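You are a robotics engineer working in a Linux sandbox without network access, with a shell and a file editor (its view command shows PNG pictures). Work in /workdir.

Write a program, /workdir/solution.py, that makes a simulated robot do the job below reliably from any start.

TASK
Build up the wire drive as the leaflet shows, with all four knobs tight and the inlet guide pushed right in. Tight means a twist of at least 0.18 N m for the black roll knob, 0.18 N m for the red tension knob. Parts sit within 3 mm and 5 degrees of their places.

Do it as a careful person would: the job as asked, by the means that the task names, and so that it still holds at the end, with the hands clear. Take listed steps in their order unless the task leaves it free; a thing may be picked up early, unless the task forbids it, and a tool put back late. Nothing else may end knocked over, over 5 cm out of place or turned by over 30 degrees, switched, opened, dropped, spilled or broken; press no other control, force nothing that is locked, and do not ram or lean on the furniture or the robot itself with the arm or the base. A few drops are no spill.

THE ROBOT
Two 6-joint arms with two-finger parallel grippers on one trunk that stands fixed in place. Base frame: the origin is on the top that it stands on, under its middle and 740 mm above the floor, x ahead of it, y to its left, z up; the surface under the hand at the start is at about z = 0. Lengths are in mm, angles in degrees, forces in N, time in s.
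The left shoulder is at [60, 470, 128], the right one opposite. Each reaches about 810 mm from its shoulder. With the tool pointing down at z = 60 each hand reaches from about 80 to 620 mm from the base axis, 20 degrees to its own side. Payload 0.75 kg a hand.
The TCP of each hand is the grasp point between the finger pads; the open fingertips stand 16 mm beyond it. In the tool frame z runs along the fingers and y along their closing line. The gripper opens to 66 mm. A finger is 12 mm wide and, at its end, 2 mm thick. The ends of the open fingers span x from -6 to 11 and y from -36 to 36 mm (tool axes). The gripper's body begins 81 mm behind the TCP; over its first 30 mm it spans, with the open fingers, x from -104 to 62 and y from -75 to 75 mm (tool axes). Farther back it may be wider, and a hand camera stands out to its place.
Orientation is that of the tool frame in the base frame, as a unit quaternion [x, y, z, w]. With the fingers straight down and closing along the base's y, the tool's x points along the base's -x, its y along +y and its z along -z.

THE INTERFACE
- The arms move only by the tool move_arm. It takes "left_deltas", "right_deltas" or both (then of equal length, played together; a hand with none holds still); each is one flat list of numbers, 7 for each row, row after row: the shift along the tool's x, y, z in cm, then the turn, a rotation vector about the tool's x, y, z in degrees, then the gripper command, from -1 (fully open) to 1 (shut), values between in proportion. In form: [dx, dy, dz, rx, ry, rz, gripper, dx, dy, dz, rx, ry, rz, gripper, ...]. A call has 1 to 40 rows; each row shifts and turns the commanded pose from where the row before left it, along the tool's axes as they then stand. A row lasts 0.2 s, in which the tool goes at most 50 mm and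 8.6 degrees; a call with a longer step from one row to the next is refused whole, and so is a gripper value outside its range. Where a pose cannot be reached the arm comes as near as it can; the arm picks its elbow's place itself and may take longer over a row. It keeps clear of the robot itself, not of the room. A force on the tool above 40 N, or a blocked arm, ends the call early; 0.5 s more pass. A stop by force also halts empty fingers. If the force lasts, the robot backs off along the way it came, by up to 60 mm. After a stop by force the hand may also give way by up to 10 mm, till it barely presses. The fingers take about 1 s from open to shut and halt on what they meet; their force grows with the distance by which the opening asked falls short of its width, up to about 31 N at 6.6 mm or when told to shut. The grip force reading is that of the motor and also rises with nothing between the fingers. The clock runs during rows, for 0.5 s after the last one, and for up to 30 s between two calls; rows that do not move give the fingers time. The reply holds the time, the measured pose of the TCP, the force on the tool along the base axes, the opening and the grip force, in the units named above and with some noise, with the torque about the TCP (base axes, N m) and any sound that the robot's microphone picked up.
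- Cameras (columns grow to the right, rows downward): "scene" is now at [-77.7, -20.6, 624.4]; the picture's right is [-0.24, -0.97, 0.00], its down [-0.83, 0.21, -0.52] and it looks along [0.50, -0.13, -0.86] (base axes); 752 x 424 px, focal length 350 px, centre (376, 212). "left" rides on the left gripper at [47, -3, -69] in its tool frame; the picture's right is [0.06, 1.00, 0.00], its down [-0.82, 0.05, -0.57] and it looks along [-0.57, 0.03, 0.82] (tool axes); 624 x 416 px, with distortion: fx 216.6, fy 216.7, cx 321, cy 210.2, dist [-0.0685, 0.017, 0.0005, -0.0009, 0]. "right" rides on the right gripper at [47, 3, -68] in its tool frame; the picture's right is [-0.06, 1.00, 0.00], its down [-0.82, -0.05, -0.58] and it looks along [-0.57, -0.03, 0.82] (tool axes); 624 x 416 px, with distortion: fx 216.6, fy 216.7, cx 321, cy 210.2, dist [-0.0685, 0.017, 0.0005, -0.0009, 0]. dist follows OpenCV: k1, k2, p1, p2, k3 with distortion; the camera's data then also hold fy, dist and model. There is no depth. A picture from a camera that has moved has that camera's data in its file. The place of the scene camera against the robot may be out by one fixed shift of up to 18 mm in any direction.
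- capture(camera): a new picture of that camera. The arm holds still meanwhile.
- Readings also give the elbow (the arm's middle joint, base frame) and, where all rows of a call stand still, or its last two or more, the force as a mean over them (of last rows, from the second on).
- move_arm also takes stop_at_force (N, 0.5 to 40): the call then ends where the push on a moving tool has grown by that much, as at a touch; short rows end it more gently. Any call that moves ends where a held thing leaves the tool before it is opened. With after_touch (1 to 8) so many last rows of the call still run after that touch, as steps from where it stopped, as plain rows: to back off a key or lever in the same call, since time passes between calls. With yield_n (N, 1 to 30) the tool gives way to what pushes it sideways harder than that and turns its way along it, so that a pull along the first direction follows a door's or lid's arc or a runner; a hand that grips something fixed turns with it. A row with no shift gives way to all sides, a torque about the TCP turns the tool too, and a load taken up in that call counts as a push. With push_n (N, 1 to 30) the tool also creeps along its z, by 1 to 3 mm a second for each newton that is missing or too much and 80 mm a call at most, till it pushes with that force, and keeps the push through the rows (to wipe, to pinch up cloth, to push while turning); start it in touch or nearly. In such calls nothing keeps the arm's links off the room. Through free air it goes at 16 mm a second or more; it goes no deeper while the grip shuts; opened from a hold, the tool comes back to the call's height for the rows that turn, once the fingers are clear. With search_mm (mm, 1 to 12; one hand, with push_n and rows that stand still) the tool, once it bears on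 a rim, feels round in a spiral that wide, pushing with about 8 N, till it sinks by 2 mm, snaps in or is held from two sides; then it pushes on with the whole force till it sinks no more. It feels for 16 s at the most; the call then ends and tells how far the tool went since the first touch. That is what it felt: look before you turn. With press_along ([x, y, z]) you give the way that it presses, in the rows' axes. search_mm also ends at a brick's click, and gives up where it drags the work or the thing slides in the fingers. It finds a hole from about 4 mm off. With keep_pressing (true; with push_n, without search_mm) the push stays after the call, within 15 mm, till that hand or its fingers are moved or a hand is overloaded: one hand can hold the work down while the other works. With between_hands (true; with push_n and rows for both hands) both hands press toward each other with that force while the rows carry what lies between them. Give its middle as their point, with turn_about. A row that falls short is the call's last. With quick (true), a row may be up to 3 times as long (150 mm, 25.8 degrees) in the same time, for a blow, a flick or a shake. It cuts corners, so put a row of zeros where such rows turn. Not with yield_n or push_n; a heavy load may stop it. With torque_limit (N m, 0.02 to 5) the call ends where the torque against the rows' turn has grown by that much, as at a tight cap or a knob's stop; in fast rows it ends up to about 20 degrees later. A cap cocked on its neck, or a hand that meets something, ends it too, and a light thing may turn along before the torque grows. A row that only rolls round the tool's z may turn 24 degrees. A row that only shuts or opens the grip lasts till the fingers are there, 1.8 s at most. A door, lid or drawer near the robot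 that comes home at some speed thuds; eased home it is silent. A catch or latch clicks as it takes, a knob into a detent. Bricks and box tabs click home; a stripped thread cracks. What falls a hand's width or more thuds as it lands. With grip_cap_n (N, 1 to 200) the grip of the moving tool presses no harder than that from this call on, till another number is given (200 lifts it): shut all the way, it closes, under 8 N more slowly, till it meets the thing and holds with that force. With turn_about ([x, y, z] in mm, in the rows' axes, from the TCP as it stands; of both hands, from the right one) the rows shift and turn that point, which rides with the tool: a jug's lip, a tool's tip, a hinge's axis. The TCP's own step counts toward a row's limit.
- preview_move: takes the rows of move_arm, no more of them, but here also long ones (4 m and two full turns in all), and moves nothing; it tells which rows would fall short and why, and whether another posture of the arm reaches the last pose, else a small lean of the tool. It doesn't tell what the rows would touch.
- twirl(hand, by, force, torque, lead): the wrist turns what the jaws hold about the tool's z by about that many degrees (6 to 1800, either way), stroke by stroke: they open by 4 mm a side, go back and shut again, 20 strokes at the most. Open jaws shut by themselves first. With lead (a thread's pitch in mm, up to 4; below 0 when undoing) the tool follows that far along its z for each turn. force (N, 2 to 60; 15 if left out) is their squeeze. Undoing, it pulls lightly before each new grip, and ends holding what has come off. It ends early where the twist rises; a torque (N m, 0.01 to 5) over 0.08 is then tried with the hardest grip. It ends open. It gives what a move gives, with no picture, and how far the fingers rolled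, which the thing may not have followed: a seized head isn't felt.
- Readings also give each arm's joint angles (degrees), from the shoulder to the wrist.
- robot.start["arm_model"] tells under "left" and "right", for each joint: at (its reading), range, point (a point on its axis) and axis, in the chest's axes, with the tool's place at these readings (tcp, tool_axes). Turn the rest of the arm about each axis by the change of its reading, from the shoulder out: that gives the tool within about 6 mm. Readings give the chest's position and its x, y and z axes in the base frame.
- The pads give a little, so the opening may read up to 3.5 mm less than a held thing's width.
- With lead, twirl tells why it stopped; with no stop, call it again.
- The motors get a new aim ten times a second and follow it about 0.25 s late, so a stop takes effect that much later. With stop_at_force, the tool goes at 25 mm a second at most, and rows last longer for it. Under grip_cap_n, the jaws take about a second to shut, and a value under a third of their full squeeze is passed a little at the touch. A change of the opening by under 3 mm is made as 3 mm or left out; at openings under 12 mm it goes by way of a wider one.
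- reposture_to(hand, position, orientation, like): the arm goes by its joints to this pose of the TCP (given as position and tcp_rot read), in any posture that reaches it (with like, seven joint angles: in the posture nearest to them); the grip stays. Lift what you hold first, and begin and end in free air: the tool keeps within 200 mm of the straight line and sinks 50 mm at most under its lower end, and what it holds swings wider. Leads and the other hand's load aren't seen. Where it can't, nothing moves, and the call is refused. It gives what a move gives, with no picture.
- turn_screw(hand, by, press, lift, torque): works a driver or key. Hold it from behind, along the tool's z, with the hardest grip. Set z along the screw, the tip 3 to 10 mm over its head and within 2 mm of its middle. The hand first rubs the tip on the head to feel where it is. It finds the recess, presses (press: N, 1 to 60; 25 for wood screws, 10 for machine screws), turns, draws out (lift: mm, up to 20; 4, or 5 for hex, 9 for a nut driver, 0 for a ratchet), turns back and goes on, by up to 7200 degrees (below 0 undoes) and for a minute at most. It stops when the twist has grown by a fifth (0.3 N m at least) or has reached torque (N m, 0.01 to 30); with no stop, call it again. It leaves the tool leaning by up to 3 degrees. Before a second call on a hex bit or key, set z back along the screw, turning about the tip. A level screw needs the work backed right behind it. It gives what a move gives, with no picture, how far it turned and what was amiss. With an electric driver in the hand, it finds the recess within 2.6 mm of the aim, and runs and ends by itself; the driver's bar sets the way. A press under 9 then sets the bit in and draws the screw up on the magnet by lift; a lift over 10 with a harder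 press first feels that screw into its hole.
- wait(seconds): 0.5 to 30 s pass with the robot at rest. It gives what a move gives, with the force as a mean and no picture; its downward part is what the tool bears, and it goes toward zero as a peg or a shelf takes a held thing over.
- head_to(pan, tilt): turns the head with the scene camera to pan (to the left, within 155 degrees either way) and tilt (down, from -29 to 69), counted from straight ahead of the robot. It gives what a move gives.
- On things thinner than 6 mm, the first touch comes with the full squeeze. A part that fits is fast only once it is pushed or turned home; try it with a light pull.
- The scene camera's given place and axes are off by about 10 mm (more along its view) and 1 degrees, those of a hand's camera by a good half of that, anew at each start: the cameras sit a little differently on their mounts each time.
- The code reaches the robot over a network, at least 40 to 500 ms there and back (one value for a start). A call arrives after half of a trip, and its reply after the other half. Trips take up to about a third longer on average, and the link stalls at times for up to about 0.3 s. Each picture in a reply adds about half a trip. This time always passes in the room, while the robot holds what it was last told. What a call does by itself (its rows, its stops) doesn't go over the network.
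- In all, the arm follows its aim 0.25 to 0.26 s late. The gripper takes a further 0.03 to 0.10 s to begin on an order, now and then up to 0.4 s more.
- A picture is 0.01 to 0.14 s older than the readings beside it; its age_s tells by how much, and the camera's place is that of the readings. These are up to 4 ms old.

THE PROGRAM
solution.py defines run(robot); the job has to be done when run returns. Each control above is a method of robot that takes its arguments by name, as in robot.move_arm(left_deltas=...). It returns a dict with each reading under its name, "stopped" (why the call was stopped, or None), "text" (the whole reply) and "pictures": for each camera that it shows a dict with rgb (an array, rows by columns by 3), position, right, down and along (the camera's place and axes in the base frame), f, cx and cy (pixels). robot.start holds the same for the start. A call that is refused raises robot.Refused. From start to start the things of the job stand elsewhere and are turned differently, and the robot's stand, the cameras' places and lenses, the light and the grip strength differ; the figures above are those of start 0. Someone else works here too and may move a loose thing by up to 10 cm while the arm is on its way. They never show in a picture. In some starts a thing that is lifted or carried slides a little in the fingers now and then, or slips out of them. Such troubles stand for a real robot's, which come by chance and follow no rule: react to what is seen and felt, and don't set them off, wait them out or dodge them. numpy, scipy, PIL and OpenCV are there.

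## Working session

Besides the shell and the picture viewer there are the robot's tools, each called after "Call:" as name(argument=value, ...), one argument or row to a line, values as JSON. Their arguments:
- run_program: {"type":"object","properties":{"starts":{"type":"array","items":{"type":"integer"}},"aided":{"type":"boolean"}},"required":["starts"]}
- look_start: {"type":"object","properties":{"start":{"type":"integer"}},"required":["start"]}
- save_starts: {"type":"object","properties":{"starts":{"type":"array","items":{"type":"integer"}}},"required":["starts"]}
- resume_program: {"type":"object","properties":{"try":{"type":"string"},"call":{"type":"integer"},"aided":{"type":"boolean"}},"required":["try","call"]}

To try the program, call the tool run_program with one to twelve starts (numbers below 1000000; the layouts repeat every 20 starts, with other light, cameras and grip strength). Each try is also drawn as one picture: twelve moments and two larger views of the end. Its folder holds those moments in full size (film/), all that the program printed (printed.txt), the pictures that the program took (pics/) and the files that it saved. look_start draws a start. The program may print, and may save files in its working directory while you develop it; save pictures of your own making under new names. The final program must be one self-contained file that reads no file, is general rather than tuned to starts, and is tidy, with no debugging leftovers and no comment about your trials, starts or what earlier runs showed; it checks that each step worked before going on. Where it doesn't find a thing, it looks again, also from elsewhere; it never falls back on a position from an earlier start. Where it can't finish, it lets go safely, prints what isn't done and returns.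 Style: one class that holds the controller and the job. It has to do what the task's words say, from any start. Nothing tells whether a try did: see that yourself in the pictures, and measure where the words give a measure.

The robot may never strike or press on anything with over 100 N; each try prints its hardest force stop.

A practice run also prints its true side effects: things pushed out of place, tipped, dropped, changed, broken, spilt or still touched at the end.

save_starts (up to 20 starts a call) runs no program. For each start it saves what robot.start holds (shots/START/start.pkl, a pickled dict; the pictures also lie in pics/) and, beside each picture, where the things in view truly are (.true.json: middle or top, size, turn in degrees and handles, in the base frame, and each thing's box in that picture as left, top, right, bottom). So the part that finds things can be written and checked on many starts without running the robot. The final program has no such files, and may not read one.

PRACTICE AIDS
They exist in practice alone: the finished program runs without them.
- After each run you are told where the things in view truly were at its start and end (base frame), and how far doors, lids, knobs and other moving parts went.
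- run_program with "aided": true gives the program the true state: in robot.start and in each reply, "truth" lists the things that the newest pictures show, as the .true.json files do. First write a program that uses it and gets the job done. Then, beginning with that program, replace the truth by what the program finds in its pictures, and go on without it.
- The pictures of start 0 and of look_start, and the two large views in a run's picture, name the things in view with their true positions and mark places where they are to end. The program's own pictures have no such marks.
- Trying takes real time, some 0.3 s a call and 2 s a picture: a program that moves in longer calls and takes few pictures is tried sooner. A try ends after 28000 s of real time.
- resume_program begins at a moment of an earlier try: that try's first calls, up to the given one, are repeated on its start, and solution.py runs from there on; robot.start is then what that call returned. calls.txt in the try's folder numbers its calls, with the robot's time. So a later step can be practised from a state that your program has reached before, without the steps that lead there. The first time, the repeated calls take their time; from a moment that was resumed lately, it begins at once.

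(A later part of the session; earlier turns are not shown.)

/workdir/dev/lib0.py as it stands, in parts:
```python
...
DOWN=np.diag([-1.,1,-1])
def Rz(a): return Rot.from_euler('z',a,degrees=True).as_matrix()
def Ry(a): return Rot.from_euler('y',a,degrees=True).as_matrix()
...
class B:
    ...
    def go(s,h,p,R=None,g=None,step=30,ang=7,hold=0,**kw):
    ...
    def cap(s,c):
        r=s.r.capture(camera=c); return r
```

Call:
run_program(
  starts=[0],
  aided=true,
)

```text
start 0: the program ran to its end; ended at 42 s after 39 calls; force stops 0; side effects: none; picture: runs/002_start0/film.png
truly, at the start (base frame, mm): centre guide middle [194.0, 51.0, 17.0], turned -174.0 degrees; inlet guide middle [227.0, 163.0, 8.0], turned 127.0 degrees; drive gear middle [297.0, 121.0, 12.0], turned 83.0 degrees; blue feed roll middle [435.0, -188.0, 7.0], turned 120.0 degrees; pressure arm middle [340.0, -267.0, 14.0], turned 73.0 degrees; drive gear middle [402.0, 235.0, 12.0], turned -21.0 degrees; blue feed roll middle [448.0, -11.0, 7.0], turned 177.0 degrees; pressure arm middle [431.0, -351.0, 14.0], turned -103.0 degrees; black roll knob middle [175.0, -125.0, 10.0], turned -13.0 degrees; red tension knob middle [257.0, -285.0, 14.0], turned -173.0 degrees; black roll knob middle [331.0, -354.0, 10.0], turned -91.0 degrees; red tension knob middle [136.0, -279.0, 14.0], turned -172.0 degrees; wire drive leaflet middle [603.0, -126.0, 133.0], turned -89.0 degrees
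truly, at the end (base frame, mm): centre guide middle [194.0, 51.0, 17.0], turned -174.0 degrees; inlet guide middle [227.0, 163.0, 8.0], turned 127.0 degrees; drive gear middle [297.0, 121.0, 12.0], turned 83.0 degrees; blue feed roll middle [435.0, -188.0, 7.0], turned 120.0 degrees; pressure arm middle [340.0, -267.0, 14.0], turned 73.0 degrees; drive gear middle [402.0, 235.0, 12.0], turned -21.0 degrees; blue feed roll middle [448.0, -11.0, 7.0], turned 177.0 degrees; pressure arm middle [431.0, -351.0, 14.0], turned -103.0 degrees; black roll knob middle [175.0, -125.0, 10.0], turned -13.0 degrees; red tension knob middle [257.0, -285.0, 14.0], turned -173.0 degrees; black roll knob middle [331.0, -354.0, 10.0], turned -91.0 degrees; red tension knob middle [136.0, -279.0, 14.0], turned -172.0 degrees; wire drive leaflet middle [603.0, -126.0, 133.0], turned -89.0 degrees
 -40. 255.] err [-3.5 -0.6 -1.6] rot [-0.4  0.1 -0.2] F [-4.8, -8.9, -3.2] w 66.1 J [58.3, 31.9, 0.0, 49.8, -38.7, 75.0, 60.6] None []
right t 19.1 cmd [ 400. -290.  180.] err [ 1.2  0.4 -5.3] rot [-0.2  0.5 -0.3] F [3.0, 3.7, 0.5] w 66.1 J [42.1, -12.2, 0.0, 125.1, -46.1, 41.2, 70.9] None []
right t 20.5 cmd [ 470. -290.  180.] err [-4.3 -2.4 -4.6] rot [-0.2  0.4 -0.2] F [-4.3, -1.4, -0.1] w 66.1 J [33.9, -3.3, 0.0, 115.5, -41.9, 36.2, 61.5] None []
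right t 22.4 cmd [ 400. -200.  180.] err [-1.7 -2.4 -2.8] rot [-0.1  0.2  0.1] F [-2.6, -3.5, -0.2] w 66.1 J [53.6, -1.1, 0.0, 112.7, -48.2, 49.5, 79.8] None []
right t 23.8 cmd [ 470. -200.  180.] err [-3.4 -3.  -3.5] rot [-0.3  0.2 -0.1] F [-3.5, -3.3, -0.3] w 66.1 J [45.2, 6.9, 0.0, 102.7, -44.9, 45.5, 70.5] None []
right t 25.7 cmd [ 400. -120.  180.] err [-0.2 -2.1 -1.8] rot [-0.3  0.2  0. ] F [-2.3, -5.5, -1.4] w 66.1 J [60.2, 11.0, 0.0, 96.7, -47.0, 56.8, 81.4] None []
right t 27.1 cmd [ 470. -120.  180.] err [-3.8 -2.5 -1.3] rot [-0.5  0.2 -0.2] F [-4.0, -4.3, -1.5] w 66.1 J [52.8, 17.7, 0.0, 86.8, -44.2, 54.3, 72.6] None []
right t 29.0 cmd [400. -40. 180.] err [-3.7  2.1 -2.4] rot [-0.4  0.2  0.3] F [-2.4, -6.3, 0.1] w 66.1 J [65.7, 24.8, 0.0, 75.9, -45.0, 65.4, 79.6] None []
right t 30.4 cmd [470. -40. 180.] err [-1.4 -2.7 -1.8] rot [-0.6  0.2 -0.3] F [-3.8, -6.6, -0.9] w 66.1 J [58.1, 31.6, 0.0, 64.5, -42.1, 64.1, 70.4] None []
right t 32.7 cmd [330. -60. 250.] err [-2.1  0.6 -1.7] rot [-0.3 -0.5  0.5] F [-3.4, -4.8, -4.2] w 66.1 J [57.1, 30.8, 0.0, 41.2, -0.6, 108.0, 56.4] None []
right t 33.9 cmd [330. -60. 200.] err [-0.7  3.  -9.3] rot [-1.3  0.6  0.2] F [5.7, 10.4, 2.8] w 66.1 J [57.0, 29.5, 0.0, 54.6, -0.1, 97.3, 56.7] None []
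right t 35.4 cmd [330. -60. 150.] err [ -1.7   2.  -11.1] rot [-1.3  0.6  0.3] F [6.2, 8.6, 1.4] w 66.1 J [57.0, 29.0, 0.0, 65.5, -0.1, 87.0, 56.7] None []
right t 36.8 cmd [280. -60. 150.] err [  1.1   0.2 -10. ] rot [-1.1  0.5  0.2] F [5.0, 7.6, 0.7] w 66.1 J [61.7, 23.3, 0.0, 74.4, -0.1, 83.6, 61.5] None []
right t 38.5 cmd [330.   0. 150.] err [-1.7 -1.1 -2.1] rot [-0.3  0.   0.1] F [-5.3, -9.2, -2.9] w 66.1 J [60.3, 41.3, 0.0, 42.2, -0.1, 96.7, 60.1] None []
right t 40.4 cmd [ 330. -120.  150.] err [-0.8 -0.7 -8.3] rot [-1.   0.6 -0.1] F [6.0, 6.1, 0.9] w 66.1 J [52.4, 18.1, 0.0, 82.1, -0.1, 81.0, 52.5] None []
right t 42.0 cmd [380. -60. 150.] err [-0.7 -0.8 -1.4] rot [-0.2  0.   0. ] F [-5.7, -8.0, -2.6] w 66.1 J [52.1, 34.7, 0.0, 53.9, -0.1, 91.6, 52.0] None []
```

```bash
cd /workdir; ls runs/002_start0 runs/002_start0/*/; head -c 7000 runs/002_start0/printed.txt; head -c 1500 runs/002_start0/calls.txt
```

```text
runs/002_start0:
calls.txt
film
film.png
pics
printed.txt
solution.py

runs/002_start0/film/:
00_0s.png
01_2s.png
02_2s.png
03_8s.png
04_15s.png
05_21s.png
06_21s.png
07_26s.png
08_33s.png
09_38s.png
10_38s.png
11_42s.png

runs/002_start0/pics/:
000_left.json
000_left.png
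000_right.json
000_right.png
000_scene.json
000_scene.png
002_scene.json
002_scene.png
005_right.json
005_right.png
009_right.json
009_right.png
012_right.json
012_right.png
016_right.json
016_right.png
020_right.json
020_right.png
023_right.json
023_right.png
027_right.json
027_right.png
030_right.json
030_right.png
034_right.json
034_right.png
036_right.json
036_right.png
038_right.json
038_right.png
041_right.json
041_right.png
043_right.json
043_right.png
045_right.json
045_right.png
[{'name': 'centre guide', 'centre': [194.0, 51.0, 17.0], 'size': [34.0, 16.0, 34.0], 'yaw': -174.0, 'tilt': 0, 'foot_top_z': [0.0, 34.0]}, {'name': 'inlet guide', 'centre': [227.0, 163.0, 8.0], 'size': [16.0, 18.0, 47.0], 'yaw': 127.0, 'tilt': 90, 'foot_top_z': [0.0, 16.0]}, {'name': 'drive gear', 'centre': [297.0, 121.0, 12.0], 'size': [43.0, 43.0, 23.0], 'yaw': 83.0, 'tilt': 0, 'foot_top_z': [0.0, 23.0]}, {'name': 'blue feed roll', 'centre': [435.0, -188.0, 7.0], 'size': [40.0, 40.0, 14.0], 'yaw': 120.0, 'tilt': 0, 'foot_top_z': [0.0, 14.0]}, {'name': 'pressure arm', 'centre': [340.0, -267.0, 14.0], 'size': [68.0, 54.0, 28.0], 'yaw': 73.0, 'tilt': 0, 'foot_top_z': [0.0, 28.0]}, {'name': 'drive gear', 'centre': [402.0, 235.0, 12.0], 'size': [43.0, 43.0, 23.0], 'yaw': -21.0, 'tilt': 0, 'foot_top_z': [0.0, 23.0]}, {'name': 'blue feed roll', 'centre': [448.0, -11.0, 7.0], 'size': [40.0, 40.0, 14.0], 'yaw': 177.0, 'tilt': 0, 'foot_top_z': [0.0, 14.0]}, {'name': 'pressure arm', 'centre': [431.0, -351.0, 14.0], 'size': [68.0, 54.0, 28.0], 'yaw': -103.0, 'tilt': 0, 'foot_top_z': [0.0, 28.0]}, {'name': 'black roll knob', 'centre': [175.0, -125.0, 10.0], 'size': [30.0, 30.0, 20.0], 'yaw': -13.0, 'tilt': 0, 'foot_top_z': [0.0, 20.0]}, {'name': 'red tension knob', 'centre': [257.0, -285.0, 14.0],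 'size': [27.0, 27.0, 28.0], 'yaw': -173.0, 'tilt': 0, 'foot_top_z': [0.0, 28.0]}, {'name': 'black roll knob', 'centre': [331.0, -354.0, 10.0], 'size': [30.0, 30.0, 20.0], 'yaw': -91.0, 'tilt': 0, 'foot_top_z': [0.0, 20.0]}, {'name': 'red tension knob', 'centre': [136.0, -279.0, 14.0], 'size': [27.0, 27.0, 28.0], 'yaw': -172.0, 'tilt': 0, 'foot_top_z': [0.0, 28.0]}, {'name': 'wire drive leaflet', 'centre': [603.0, -126.0, 133.0], 'size': [420.0, 193.0, 265.0], 'yaw': -89.0, 'tilt': 0, 'foot_top_z': [0.0, 265.0]}]
['Refused', 'start']
left t 2.2 cmd [286. 250. 245.] err [1.4 0.5 0.6] rot [-0.2  0.2  0.1] F [4.6, -4.6, 3.2] w 66.1 J [44.0, -7.5, 0.0, 95.2, 0.0, 93.3, 43.7] None []
time_s: 2.2
left_position: [287.4, 250.5, 245.6]
left_tcp_rot: [0.002, 1.0, 0.006, -0.006]
left_wrist_force: [4.6, -4.6, 3.2]
left_moment: [0.13, 0.1, 0.0]
left_width: 66.1
left_grasp_force: 0.0
left_joint angles: [44.0, -7.5, 0.0, 95.2, 0.0, 93.3, 43.7]
left_elbow: [74.0, 456.4, 433.1]
right_position: [295.0, -296.3, 288.5]
right_tcp_rot: [-0.001, 1.0, -0.004, -0.005]
right_wrist_force: [-1.0, -0.6, -0.8]
right_moment: [0.04, 0.0, 0.03]
right_width: 66.1
right_grasp_force: 0.0
right_joint angles: [36.5, -11.3, 0.0, 90.9, 0.0, 101.2, 36.3]
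right_elbow: [60.0, -470.0, 434.0]
left joints allow a turn about the tool's z of: [210.0, -130.0]
chest position: [0.1, -0.1, 128.1]
chest axes: [[1.0, 0.0, 0.0], [0.0, 1.0, 0.0], [0.0, 0.0, 1.0]]
head pan, tilt: [-14.1, 59.0]
dict_keys(['stopped', 'text', 'time_s', 'left_position', 'left_tcp_rot', 'left_wrist_force', 'left_moment', 'left_width', 'left_grasp_force', 'left_joint angles', 'left_elbow', 'right_position', 'right_tcp_rot', 'right_wrist_force', 'right_moment', 'right_width', 'right_grasp_force', 'right_joint angles', 'right_elbow', "left joints allow a turn about the tool's z of", 'chest position', 'chest axes', 'head pan, tilt', 'truth', 'pictures'])
taken
dict_keys(['stopped', 'text', 'taken', 'truth', 'pictures'])
right t 4.7 cmd [ 400. -290.  255.] err [ 0.5 -1.2 -1.8] rot [-0.3  0.5 -0.2] F [2.6, 1.8, 1.4] w 66.1 J [41.9, -16.5, 0.0, 113.6, -36.3, 53.1, 56.5] None []
right t 6.1 cmd [ 470. -290.  255.] err [-4.1  1.1 -1.2] rot [-0.3  0.5 -0.2] F [-4.1, -2.6, -1.2] w 66.1 J [34.4, -6.6, 0.0, 103.7, -32.2, 48.8, 48.4] None []
right t 8.0 cmd [ 400. -200.  255.] err [-3.7 -1.9 -0.8] rot [-0.4  0.2 -0. ] F [-2.4, -4.7, -2.6] w 66.1 J [53.9, -4.8, 0.0, 101.6, -41.0, 60.4, 67.3] None []
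right t 9.4 cmd [ 470. -200.  255.] err [-5.4 -1.3 -1.6] rot [-0.5  0.3 -0.1] F [-3.5, -4.0, -1.5] w 66.1 J [45.6, 3.8, 0.0, 91.5, -37.4, 56.7, 58.7] None []
right t 11.3 cmd [ 400. -120.  255.] err [-0.8  1.  -3. ] rot [-0.4  0.3  0.1] F [-2.8, -5.2, -2.4] w 66.1 J [60.5, 8.8, 0.0, 85.3, -41.9, 66.9, 70.6] None []
right t 12.7 cmd [ 470. -120.  255.] err [-1.  -0.6 -2.7] rot [-0.5  0.3 -0.3] F [-4.9, -4.8, -2.2] w 66.1 J [52.6, 16.5, 0.0, 74.4, -38.7, 64.5, 62.0] None []
right t 14.6 cmd [400. -40. 255.] err [-4.2  0.7 -3.2] rot [-0.4  0.2  0.3] F [-3.2, -5.5, -2.1] w 66.1 J [65.7, 23.3, 0.0, 64.0, -41.6, 75.2, 69.8] None []
right t 16.0 cmd [470. -40. 255.] err [-3.5 -0.6 -1.6] rot [-0.4  0.1 -0.2] F [-4.8, -8.9, -3.2] w 66.1 J [58.3, 31.9, 0.0, 49.8, -38.7, 75.0, 60.6] None []
right t 19.1 cmd [ 400. -290.  180.] err [ 1.2  0.4 -5.3] rot [-0.2  0.5 -0.3] F [3.0, 3.7, 0.5] w 66.1 J [42.1, -12.2, 0.0, 125.1, -46.1, 41.2, 70.9] None []
right t 20.5 cmd [ 470. -290.  180.] err [-4.3 -2.4 -4.6] rot [-0.2  0.4 -0.2] F [-4.3, -1.4, -0.1] w 66.1 J [33.9, -3.3, 0.0, 115.5, -41.9, 36.2, 61.5] None []
right t 22.4 cmd [ 400. -200.  180.] err [-1.7 -2.4 -2.8] rot [-0.1  0.2  0.1] F [-2.6, -3.5, -0.2] w 66.1 J [53.6, -1.1, 0.0, 112.7, -48.2, 49.5, 79.8] None []
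right t 23.8 cmd [ 470. -200.  180.] err [-3.4 -3.  -3.5] rot [-0.3  0.2 -0.1] F [-3.5, -3.3, -0.3] w 66.1 J [45.2, 6.9, 0.0, 102.7, -44.9, 45.5, 70.5] None []
right t 25.7 cmd [ 400. -120.  180.] err [-0.2 -2.1 -1.8] rot [-0.3  0.2  0. ] F [-2.3, -5.5, -1.4] w 66.1 J [60.2, 11.0, 0.0, 96.7, -47.0, 56.8, 81.4] None []
right t 27.1 cmd [ 470. -120.  180.] err [-3.8 -2.5 -1.3] rot [-0.5  0.2 -0.2] F [-4.0, -4.3, -1.5] w 66.1 J [52.8, 17.7, 0.0, 86.8, -44.2, 54.3, 72.6] None []
right t 29.0 cmd [400. -40. 180.] err [-3.7  2.1 -2.4] rot [-0.4  0.2  0.3] F [-2.4, -6.3, 0.1] w 66.1 J [65.7, 24.8, 0.0, 75.9, -45.0, 65.4, 79.6] None []
right t 30.4 cmd [470. -40. 180.] err [-1.4 -2.7 -1.8] rot [-0.6  0.2 -0.3] F [-3.8, -6.6, -0.9] w 66.1 J [58.1, 31.6, 0.0, 64.5, -42.1, 64.1, 70.4] None []
right t 32.7 cmd [330. -60. 250.] err [-2.1  0.6 -1.7] rot [-0.3 -0.5  0.5] F [-3.4, -4.8, -4.2] w 66.1 J [57.1, 30.8, 0.0, 41.2, -0.6, 108.0, 56.4] None []
right t 33.9 cmd [330. -60. 200.] err [-0.7  3.  -9.3] rot [-1.3  0.6  0.2] F [5.7, 10.4, 2.8] w 66.1 J [57.0, 29.5, 0.0, 54.6, -0.1, 97.3, 56.7] None []
right t 35.4 cmd [330. -60. 150.] err [ -1.7   2.  -11.1] rot [-1.3  0.6  0.3] F [6.2, 8.6, 1.4] w 66.1 J [57.0, 29.0, 0.0, 65.5, -0.1, 87.0, 56.7] None []
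right t 36.8 cmd [280. -60. 150.] err [  1.1   0.2 -10. ] rot [-1.1  0.5  0.2] F [5.0, 7.6, 0.7] w 66.1 J [61.7, 23.3, 0.0, 74.4, -0.1, 83.6, 61.5] None []
right t 38.5 cmd [330.   0. 150.] err [-1.7 -1.1 -2.1] rot [-0.3  0.   0.1] F [-5.3, -9.2, -2.9] w 66.1 J [60.3, 41.3, 0.0, 42.2, -0.1, 96.7, 60.1] None []
right t 40.4 cmd [ 330. -120.  150.] err [-0.8 -0.7 -8.3] rot [-1.   0.6 -0.1] F [6.0, 6.1, 0.9] w 66.1 J [52.4, 18.1, 0.0, 82.1, -0.1, 81.0, 52.5] None []
right t 42.0 cmd [380. -60. 150.] err [-0.7 -0.8 -1.4] rot [-0.2  0.   0. ] F [-5.7, -8.0, -2.6] w 66.1 J [52.1, 34.7, 0.0, 53.9, -0.1, 91.6, 52.0] None []
1 2.2 s move_arm
2 2.4 s capture
3 4.7 s move_arm
4 6.1 s move_arm
5 6.3 s capture
6 8.0 s move_arm
7 9.4 s move_arm
8 9.6 s capture
9 11.3 s move_arm
10 12.7 s move_arm
11 12.9 s capture
12 14.6 s move_arm
13 16.0 s move_arm
14 16.2 s capture
15 19.1 s move_arm
16 20.5 s move_arm
17 20.7 s capture
18 22.4 s move_arm
19 23.8 s move_arm
20 23.9 s capture
21 25.7 s move_arm
22 27.1 s move_arm
23 27.2 s capture
24 29.0 s move_arm
25 30.4 s move_arm
26 30.6 s capture
27 32.7 s move_arm
28 33.9 s move_arm
29 34.0 s capture
30 35.4 s move_arm
31 35.5 s capture
32 36.8 s move_arm
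33 37.0 s capture
34 38.5 s move_arm
35 38.6 s capture
36 40.4 s move_arm
37 40.5 s capture
38 42.0 s move_arm
39 42.1 s capture
```

View /workdir/runs/002_start0/film.png

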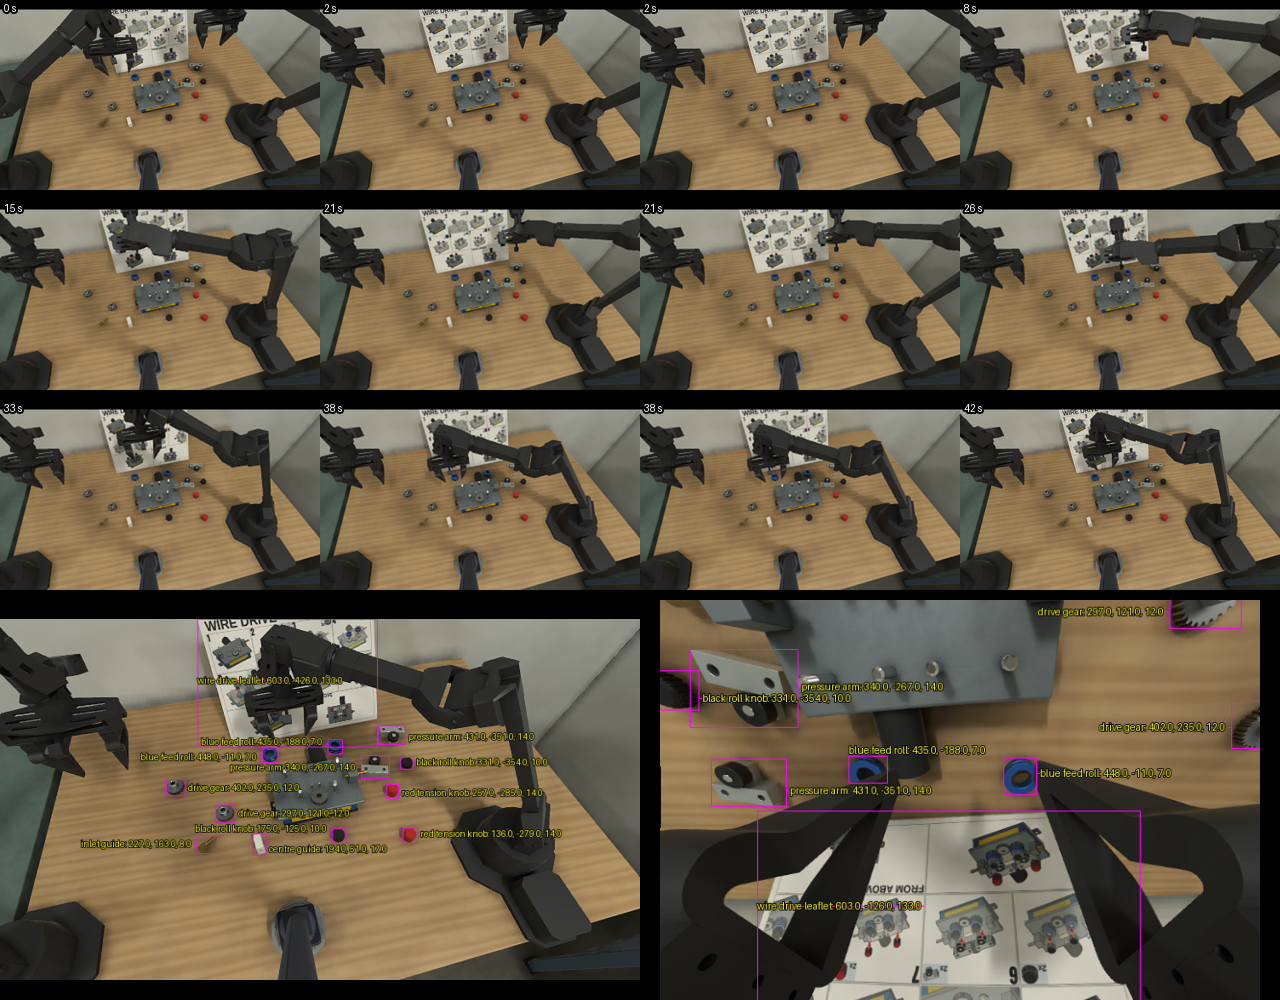

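```bash
cd /workdir; cat > dev/mont.py <<'EOF'
import sys,cv2,numpy as np
def mont(files,out,cols=2,scale=1,rot=False,crop=None,label=True):
    ims=[]
    for f in files:
        im=cv2.imread(f) if isinstance(f,str) else f
        if crop: im=im[crop[1]:crop[3],crop[0]:crop[2]]
        if rot: im=im[::-1,::-1]
        im=cv2.resize(np.ascontiguousarray(im),None,fx=scale,fy=scale,interpolation=cv2.INTER_CUBIC if scale>=1 else cv2.INTER_AREA)
        if label and isinstance(f,str): cv2.putText(im,f.split('/')[-1],(3,14),0,0.5,(0,255,255),1)
        ims.append(im)
    h=max(i.shape[0] for i in ims);w=max(i.shape[1] for i in ims)
    rows=(len(ims)+cols-1)//cols
    W=np.zeros((rows*h,cols*w,3),np.uint8)
    for k,i in enumerate(ims): W[k//cols*h:k//cols*h+i.shape[0],k%cols*w:k%cols*w+i.shape[1]]=i
    cv2.imwrite(out,W)
if __name__=='__main__':
    import argparse
    a=argparse.ArgumentParser();a.add_argument('f',nargs='+');a.add_argument('-o',default='/workdir/v/a.png');a.add_argument('-c',type=int,default=2);a.add_argument('-s',type=float,default=1);a.add_argument('-r',action='store_true');a.add_argument('-x',default=None)
    a=a.parse_args();mont(a.f,a.o,a.c,a.s,a.r,[int(x) for x in a.x.split(',')] if a.x else None)
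EOF
P=runs/002_start0/pics; python3 dev/mont.py -r -s 1.3 $P/016_right.png $P/012_right.png $P/030_right.png $P/027_right.png -o v/a.png;  python3 dev/mont.py -r -s 1.3 $P/009_right.png $P/005_right.png $P/023_right.png $P/020_right.png -o v/b.png
```

```text
(no output)
```

View /workdir/v/a.png

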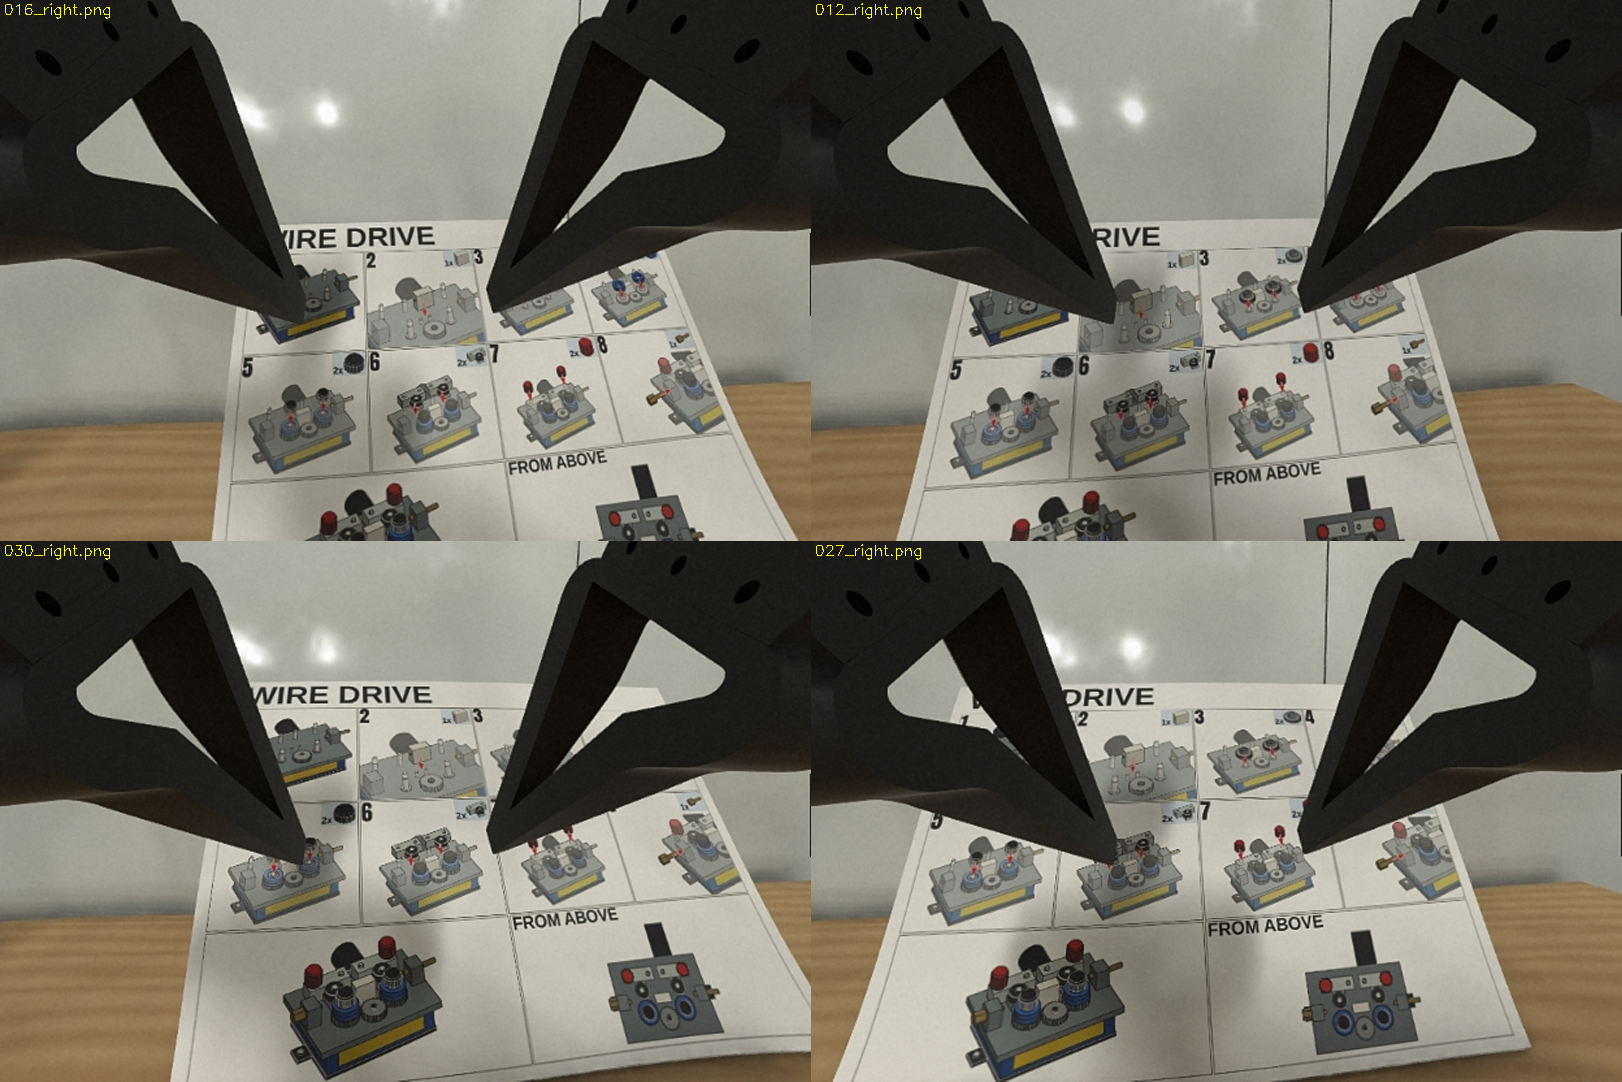

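```bash
cd /workdir; P=runs/002_start0/pics; python3 dev/mont.py -r -s 1.3 $P/034_right.png $P/036_right.png $P/038_right.png $P/043_right.png -o v/a.png
```

```text
(no output)
```

View /workdir/v/a.png

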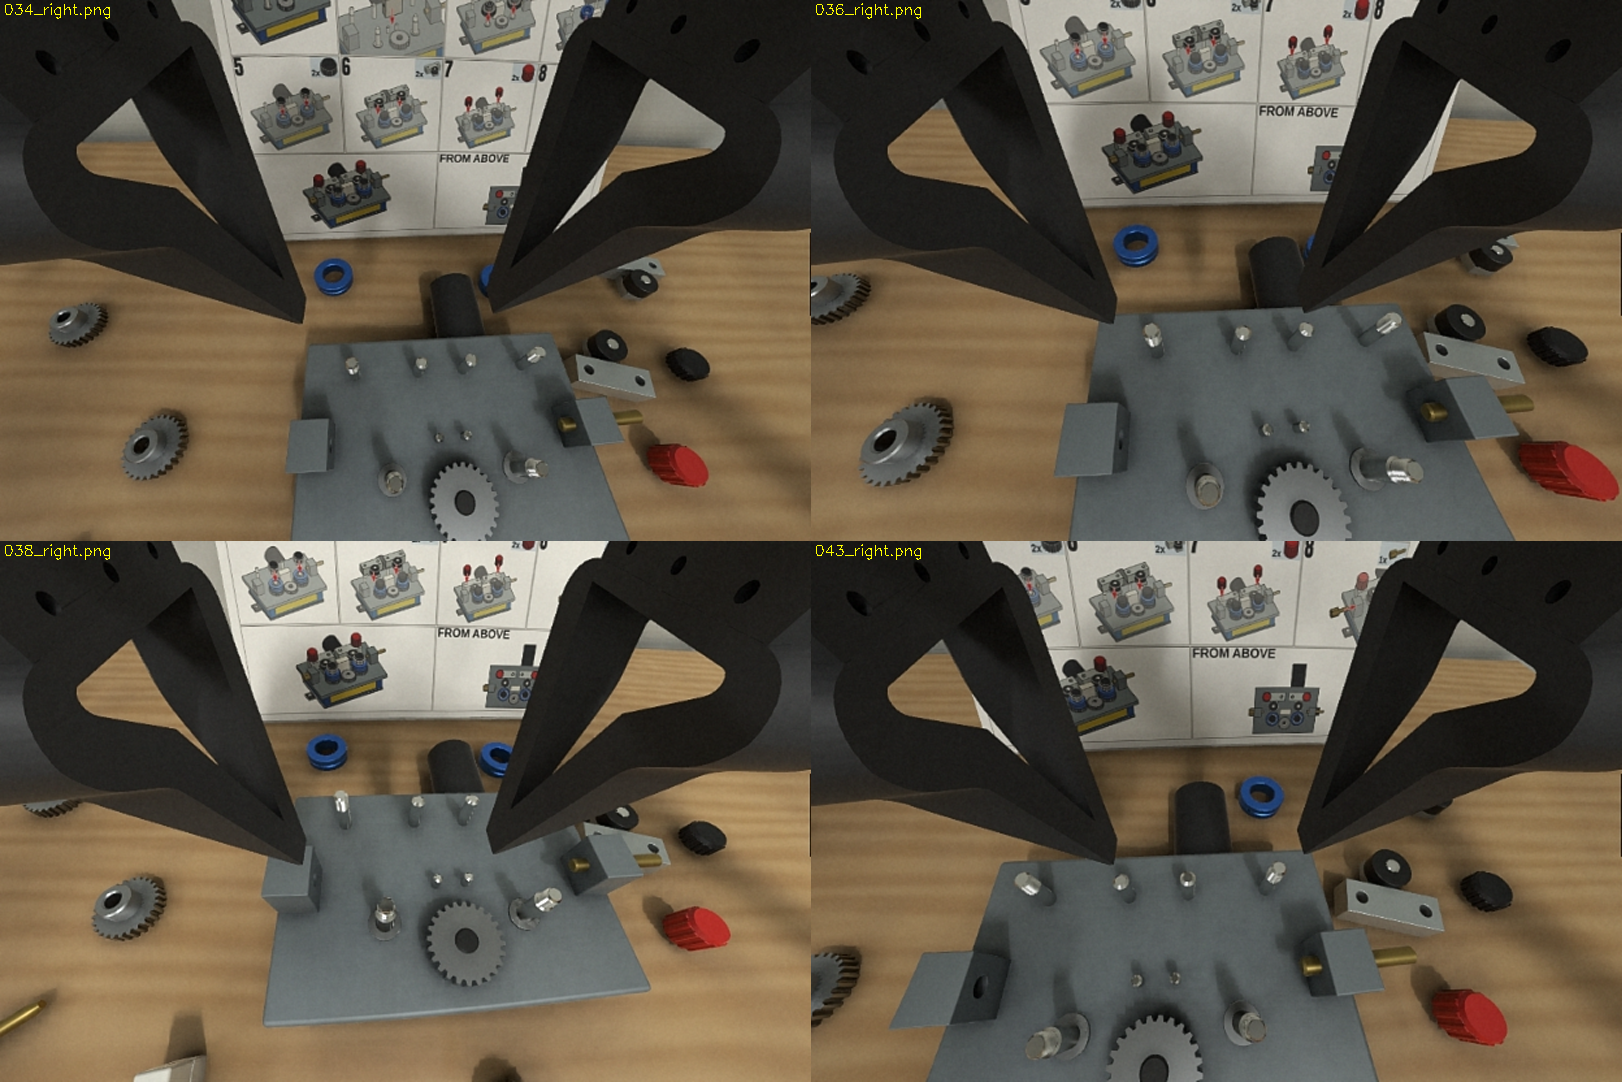

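```bash
cd /workdir; cat >> dev/lib0.py <<'EOF'
    def view(s,h,target,az,el,dist,name=None,roll=0):
        """camera looks at target, heading az, down by el, from dist"""
        R=Rz(az)@Ry(el-55)@DOWN@Rz(roll)
        c=np.array([47,0,-69.]); a=np.array([-0.57,0,0.82])
        d=Rz(az)@np.array([np.cos(np.radians(el)),0,-np.sin(np.radians(el))])
        R=Rz(az)@Ry(el-55+12)@DOWN   # target a little off the fingers
        p=np.array(target)-d*dist-R@c
        s.go(h,p,R,hold=2); return s.cap(h)
EOF
cat dev/lib0.py > solution.py; cat >> solution.py <<'EOF'
def run(robot):
    b=B(robot)
    b.go('left',[286,350,245])
    # leaflet
    for (x,z) in ((632,172),(588,112),(545,50)):
        for y in ((30,-70,-170,-270) if z>60 else (-30,-220)):
            b.view('right',[x,y,z],0,35 if z>60 else 45,135)
    b.go('right',[330,-150,250],DOWN)
    C=np.array([315,-70,60])
    for az,el,d in ((0,70,200),(0,55,200),(0,35,200),(0,25,200),(40,30,200),(80,30,200),(90,20,210),(90,50,200),(90,70,200),(140,50,200),(180,60,200)):
        b.view('right',C,az,el,d)
    b.go('right',[300,-250,250],Rz(90)@DOWN)
    b.go('right',[300,-350,250],DOWN)
    for az,el,d in ((0,70,200),(-40,50,200),(-40,30,200),(-90,50,200),(-90,30,200),(-90,15,220),(-130,40,200)):
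        b.view('left',C,az,el,d)
EOF
```

```text
(no output)
```

Call:
run_program(
  starts=[0],
)

```text
start 0: the program ran to its end; ended at 76 s after 60 calls; force stops 0; side effects: none; picture: runs/003_start0/film.png
truly, at the start (base frame, mm): centre guide middle [194.0, 51.0, 17.0], turned -174.0 degrees; inlet guide middle [227.0, 163.0, 8.0], turned 127.0 degrees; drive gear middle [297.0, 121.0, 12.0], turned 83.0 degrees; blue feed roll middle [435.0, -188.0, 7.0], turned 120.0 degrees; pressure arm middle [340.0, -267.0, 14.0], turned 73.0 degrees; drive gear middle [402.0, 235.0, 12.0], turned -21.0 degrees; blue feed roll middle [448.0, -11.0, 7.0], turned 177.0 degrees; pressure arm middle [431.0, -351.0, 14.0], turned -103.0 degrees; black roll knob middle [175.0, -125.0, 10.0], turned -13.0 degrees; red tension knob middle [257.0, -285.0, 14.0], turned -173.0 degrees; black roll knob middle [331.0, -354.0, 10.0], turned -91.0 degrees; red tension knob middle [136.0, -279.0, 14.0], turned -172.0 degrees; wire drive leaflet middle [603.0, -126.0, 133.0], turned -89.0 degrees
truly, at the end (base frame, mm): centre guide middle [194.0, 51.0, 17.0], turned -174.0 degrees; inlet guide middle [227.0, 163.0, 8.0], turned 127.0 degrees; drive gear middle [297.0, 121.0, 12.0], turned 83.0 degrees; blue feed roll middle [435.0, -188.0, 7.0], turned 120.0 degrees; pressure arm middle [340.0, -267.0, 14.0], turned 73.0 degrees; drive gear middle [402.0, 235.0, 12.0], turned -21.0 degrees; blue feed roll middle [448.0, -11.0, 7.0], turned 177.0 degrees; pressure arm middle [431.0, -351.0, 14.0], turned -103.0 degrees; black roll knob middle [175.0, -125.0, 10.0], turned -13.0 degrees; red tension knob middle [257.0, -285.0, 14.0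], turned -173.0 degrees; black roll knob middle [331.0, -354.0, 10.0], turned -91.0 degrees; red tension knob middle [136.0, -279.0, 14.0], turned -172.0 degrees; wire drive leaflet middle [603.0, -126.0, 133.0], turned -89.0 degrees
66.1 J [52.7, -29.5, 0.0, 125.7, 16.6, 86.5, 13.1] None []
right t 40.7 cmd [ 295.6 -180.2  103.3] err [-107.3 -141.1   62.5] rot [-0.1 24.9  0.2] F [-1.7, -0.6, -1.7] w 66.1 J [27.3, -22.5, 0.0, 128.4, 21.5, 88.7, -53.4] None []
right t 42.6 cmd [ 315.  -197.1   86.7] err [-114.8 -139.6   59.8] rot [-0.1 24.8  0.1] F [-0.6, -0.2, 2.7] w 66.1 J [14.4, -21.0, 0.0, 133.8, 28.3, 86.2, -77.3] None []
right t 44.8 cmd [ 315.  -160.3  139. ] err [ -95.1 -140.2   50.2] rot [ 0.1 25.  -0.1] F [-3.1, -2.2, -2.0] w 66.1 J [38.5, -7.8, 0.0, 110.2, 9.7, 101.6, -53.1] None []
right t 46.7 cmd [ 315.  -127.9  165.1] err [ -81.6 -141.1   48.8] rot [ 0.  25.1 -0.2] F [-2.4, -3.9, -2.6] w 66.1 J [49.5, 5.4, 0.0, 93.5, -0.4, 117.5, -46.6] None []
right t 49.5 cmd [ 384.2 -128.1  139. ] err [ -96.7 -141.3   22.2] rot [-0.1 25.3  0.2] F [3.3, 1.7, 1.0] w 66.1 J [36.3, 3.2, 0.0, 101.4, 7.7, 94.3, -105.6] None []
right t 52.0 cmd [390.2 -70.  153.5] err [ -96.2 -143.    15.7] rot [-0.9 25.7 -0.5] F [-2.8, -1.7, -1.0] w 66.1 J [44.5, 3.2, 0.0, 97.9, 5.4, 85.7, -135.9] None []
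right t 55.7 cmd [ 300. -250.  250.] err [ -42.2 -139.7   42.8] rot [-0.2 25.9  0.2] F [0.5, 0.4, -2.6] w 66.1 J [15.9, -11.4, 0.0, 94.0, 7.8, 122.3, -71.6] None []
right t 58.9 cmd [ 300. -350.  250.] err [ -42.4 -139.3   44.8] rot [ 0.7 25.5  0.9] F [3.6, -0.2, 1.4] w 66.1 J [-4.2, -13.5, 0.0, 95.6, -1.7, 123.5, -5.8] None []
left t 62.5 cmd [257.1 -70.  165.1] err [ 5.1 56.3 13.6] rot [-0.2 -3.8  0.2] F [-1.6, 2.4, 0.7] w 66.1 J [59.8, 54.9, 0.0, 13.5, 23.7, 121.3, 70.6] None []
left t 65.1 cmd [245.8 -11.9 139. ] err [ 4.1 55.8  3. ] rot [ 0.9 -3.1  0.4] F [3.2, -8.7, 0.0] w 66.1 J [66.0, 26.8, 0.0, 68.7, -0.1, 90.5, 26.6] None []
left t 67.0 cmd [229.3   1.9 103.3] err [ 6.3 55.7  4.6] rot [ 0.9 -3.6  0.1] F [1.7, -7.2, 1.0] w 66.1 J [71.5, 13.3, 0.0, 97.4, -12.1, 58.4, 36.7] None []
left t 69.8 cmd [315.   20.3 139. ] err [ 1.9 55.8 17. ] rot [-0.3 -3.4  0. ] F [-2.9, 7.2, -2.4] w 66.1 J [59.5, 25.8, 0.0, 67.7, -6.3, 90.6, -30.1] None []
left t 71.7 cmd [315.   41.9 103.3] err [ 7.3 56.5  9. ] rot [ 0.7 -2.9 -0. ] F [5.1, -6.2, -0.3] w 66.1 J [52.5, 14.2, 0.0, 94.7, 5.9, 59.9, -40.2] None []
left t 73.6 cmd [315.   68.6  78.1] err [ 6.9 54.2 11.2] rot [ 0.2 -2.9 -0.1] F [4.0, -4.5, -0.1] w 66.1 J [45.1, 7.8, 0.0, 112.6, 27.1, 40.7, -63.6] None []
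left t 76.2 cmd [381.    8.6 122.1] err [ 2.9 57.8 21.6] rot [-0.5 -3.3  0.5] F [-5.6, 7.4, -2.6] w 66.1 J [51.0, 31.4, 0.0, 60.6, 0.6, 85.0, -78.7] None []
```

```bash
cd /workdir; cat runs/003_start0/printed.txt | cut -c1-220 | head -24; ls runs/003_start0/pics/*.png
```

```text
left t 2.8 cmd [286. 350. 245.] err [ 0.6  1.  -2.2] rot [-0.6  0.2  0.1] F [4.7, -2.8, 3.2] w 66.1 J [27.7, -19.0, 0.0, 106.8, 0.1, 93.0, 27.4] None []
right t 5.3 cmd [577.6  30.  187.6] err [-123.5 -139.8   41.4] rot [-0.3  4.3 -0. ] F [-3.0, -3.2, -1.0] w 66.1 J [43.5, 46.9, 0.0, 15.4, -3.2, 115.2, 42.1] None []
right t 7.4 cmd [577.6 -70.  187.6] err [-120.5 -137.1   34.8] rot [-0.8  4.9 -0.3] F [7.6, 5.8, 2.6] w 66.1 J [34.5, 22.9, 0.0, 59.3, -2.4, 95.6, 34.4] None []
right t 9.5 cmd [ 577.6 -170.   187.6] err [-121.9 -140.3   36.3] rot [-0.4  4.9 -0.1] F [7.1, 2.5, 2.0] w 66.1 J [22.7, 11.4, 0.0, 76.1, -1.5, 89.9, 22.7] None []
right t 11.5 cmd [ 577.6 -270.   187.6] err [-124.  -141.2   36.4] rot [ 0.1  4.9 -0.1] F [6.9, 0.9, 2.2] w 66.1 J [8.7, 5.4, 0.0, 84.2, -0.3, 87.4, 8.8] None []
right t 15.0 cmd [533.6  30.  127.6] err [-127.1 -140.3   44.8] rot [-0.2  3.9  0.2] F [-5.2, -5.5, -2.8] w 66.1 J [47.3, 27.2, 0.0, 62.1, -3.1, 88.1, 47.1] None []
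right t 17.1 cmd [533.6 -70.  127.6] err [-125.7 -138.8   37.8] rot [-0.8  4.7 -0.1] F [6.1, 4.6, 1.1] w 66.1 J [38.1, 14.0, 0.0, 83.7, -2.7, 80.3, 38.5] None []
right t 19.1 cmd [ 533.6 -170.   127.6] err [-127.  -139.7   39.6] rot [-0.3  4.7 -0. ] F [4.4, 2.0, 0.5] w 66.1 J [25.7, 3.4, 0.0, 97.6, -1.8, 76.2, 26.1] None []
right t 21.2 cmd [ 533.6 -270.   127.6] err [-127.5 -138.7   42.1] rot [ 0.1  4.8 -0.1] F [5.6, 1.4, 1.6] w 66.1 J [10.3, -2.4, 0.0, 104.2, -0.5, 75.1, 10.5] None []
right t 24.2 cmd [494.1 -30.   74.9] err [-128.8 -144.6   47.1] rot [-0.3  3.4  0.1] F [-4.8, -4.2, -1.5] w 66.1 J [42.4, 17.9, 0.0, 86.5, 3.5, 79.9, 41.5] None []
right t 26.9 cmd [ 494.1 -220.    74.9] err [-129.9 -139.    46.2] rot [-0.2  4.4 -0.1] F [4.8, 2.1, -0.4] w 66.1 J [18.9, 1.0, 0.0, 109.9, 2.0, 75.1, 18.3] None []
right t 29.6 cmd [ 330. -150.  250.] err [-114.7 -139.7   52.6] rot [-0.5  3.9  0. ] F [-0.2, 0.4, -2.6] w 66.1 J [47.1, -19.3, 0.0, 95.6, 2.7, 106.7, 47.8] None []
right t 31.6 cmd [257.1 -70.  165.1] err [-121.5 -141.3   64.8] rot [-0.1  2.8  0. ] F [1.2, -0.8, 2.0] w 66.1 J [55.9, -8.6, 0.0, 104.5, 24.8, 100.9, 57.1] None []
right t 33.5 cmd [231.9 -70.  146.6] err [-121.1 -139.8   62.7] rot [-0.7  3.7 -0.2] F [1.8, 5.2, 2.7] w 66.1 J [68.3, -14.2, 0.0, 110.3, 14.3, 90.4, 67.7] None []
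right t 34.7 cmd [207.3 -70.  112.9] err [-108.4 -139.7   83.5] rot [-0.5 15.2 -0.1] F [1.6, 4.9, 1.4] w 66.1 J [76.3, -16.4, 0.0, 113.7, 6.9, 85.0, 75.5] None []
right t 35.8 cmd [199.8 -70.   93.4] err [-100.8 -139.8  102.9] rot [-0.4 25.2 -0.2] F [1.5, 5.2, 1.2] w 66.1 J [76.3, -16.4, 0.0, 113.7, 6.9, 85.0, 75.5] None []
right t 38.2 cmd [ 229.3 -141.9  103.3] err [ -96.9 -139.7   91.6] rot [-0.3 24.7 -0.1] F [0.9, 3.5, 0.8] w 66.1 J [52.7, -29.5, 0.0, 125.7, 16.6, 86.5, 13.1] None []
right t 40.7 cmd [ 295.6 -180.2  103.3] err [-107.3 -141.1   62.5] rot [-0.1 24.9  0.2] F [-1.7, -0.6, -1.7] w 66.1 J [27.3, -22.5, 0.0, 128.4, 21.5, 88.7, -53.4] None []
right t 42.6 cmd [ 315.  -197.1   86.7] err [-114.8 -139.6   59.8] rot [-0.1 24.8  0.1] F [-0.6, -0.2, 2.7] w 66.1 J [14.4, -21.0, 0.0, 133.8, 28.3, 86.2, -77.3] None []
right t 44.8 cmd [ 315.  -160.3  139. ] err [ -95.1 -140.2   50.2] rot [ 0.1 25.  -0.1] F [-3.1, -2.2, -2.0] w 66.1 J [38.5, -7.8, 0.0, 110.2, 9.7, 101.6, -53.1] None []
right t 46.7 cmd [ 315.  -127.9  165.1] err [ -81.6 -141.1   48.8] rot [ 0.  25.1 -0.2] F [-2.4, -3.9, -2.6] w 66.1 J [49.5, 5.4, 0.0, 93.5, -0.4, 117.5, -46.6] None []
right t 49.5 cmd [ 384.2 -128.1  139. ] err [ -96.7 -141.3   22.2] rot [-0.1 25.3  0.2] F [3.3, 1.7, 1.0] w 66.1 J [36.3, 3.2, 0.0, 101.4, 7.7, 94.3, -105.6] None []
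right t 52.0 cmd [390.2 -70.  153.5] err [ -96.2 -143.    15.7] rot [-0.9 25.7 -0.5] F [-2.8, -1.7, -1.0] w 66.1 J [44.5, 3.2, 0.0, 97.9, 5.4, 85.7, -135.9] None []
right t 55.7 cmd [ 300. -250.  250.] err [ -42.2 -139.7   42.8] rot [-0.2 25.9  0.2] F [0.5, 0.4, -2.6] w 66.1 J [15.9, -11.4, 0.0, 94.0, 7.8, 122.3, -71.6] None []
runs/003_start0/pics/000_left.png
runs/003_start0/pics/000_right.png
runs/003_start0/pics/000_scene.png
runs/003_start0/pics/004_right.png
runs/003_start0/pics/006_right.png
runs/003_start0/pics/008_right.png
runs/003_start0/pics/011_right.png
runs/003_start0/pics/013_right.png
runs/003_start0/pics/016_right.png
runs/003_start0/pics/018_right.png
runs/003_start0/pics/020_right.png
runs/003_start0/pics/023_right.png
runs/003_start0/pics/025_right.png
runs/003_start0/pics/029_right.png
runs/003_start0/pics/031_right.png
runs/003_start0/pics/034_right.png
runs/003_start0/pics/036_right.png
runs/003_start0/pics/038_right.png
runs/003_start0/pics/041_right.png
runs/003_start0/pics/043_right.png
runs/003_start0/pics/045_right.png
runs/003_start0/pics/048_right.png
runs/003_start0/pics/050_right.png
runs/003_start0/pics/053_right.png
runs/003_start0/pics/058_left.png
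runs/003_start0/pics/061_left.png
runs/003_start0/pics/063_left.png
runs/003_start0/pics/065_left.png
runs/003_start0/pics/068_left.png
runs/003_start0/pics/070_left.png
runs/003_start0/pics/072_left.png
```

```bash
cd /workdir; P=runs/003_start0/pics; python3 dev/mont.py -r -s 1.3 $P/061_left.png $P/063_left.png $P/068_left.png $P/070_left.png -o v/a.png
```

```text
(no output)
```

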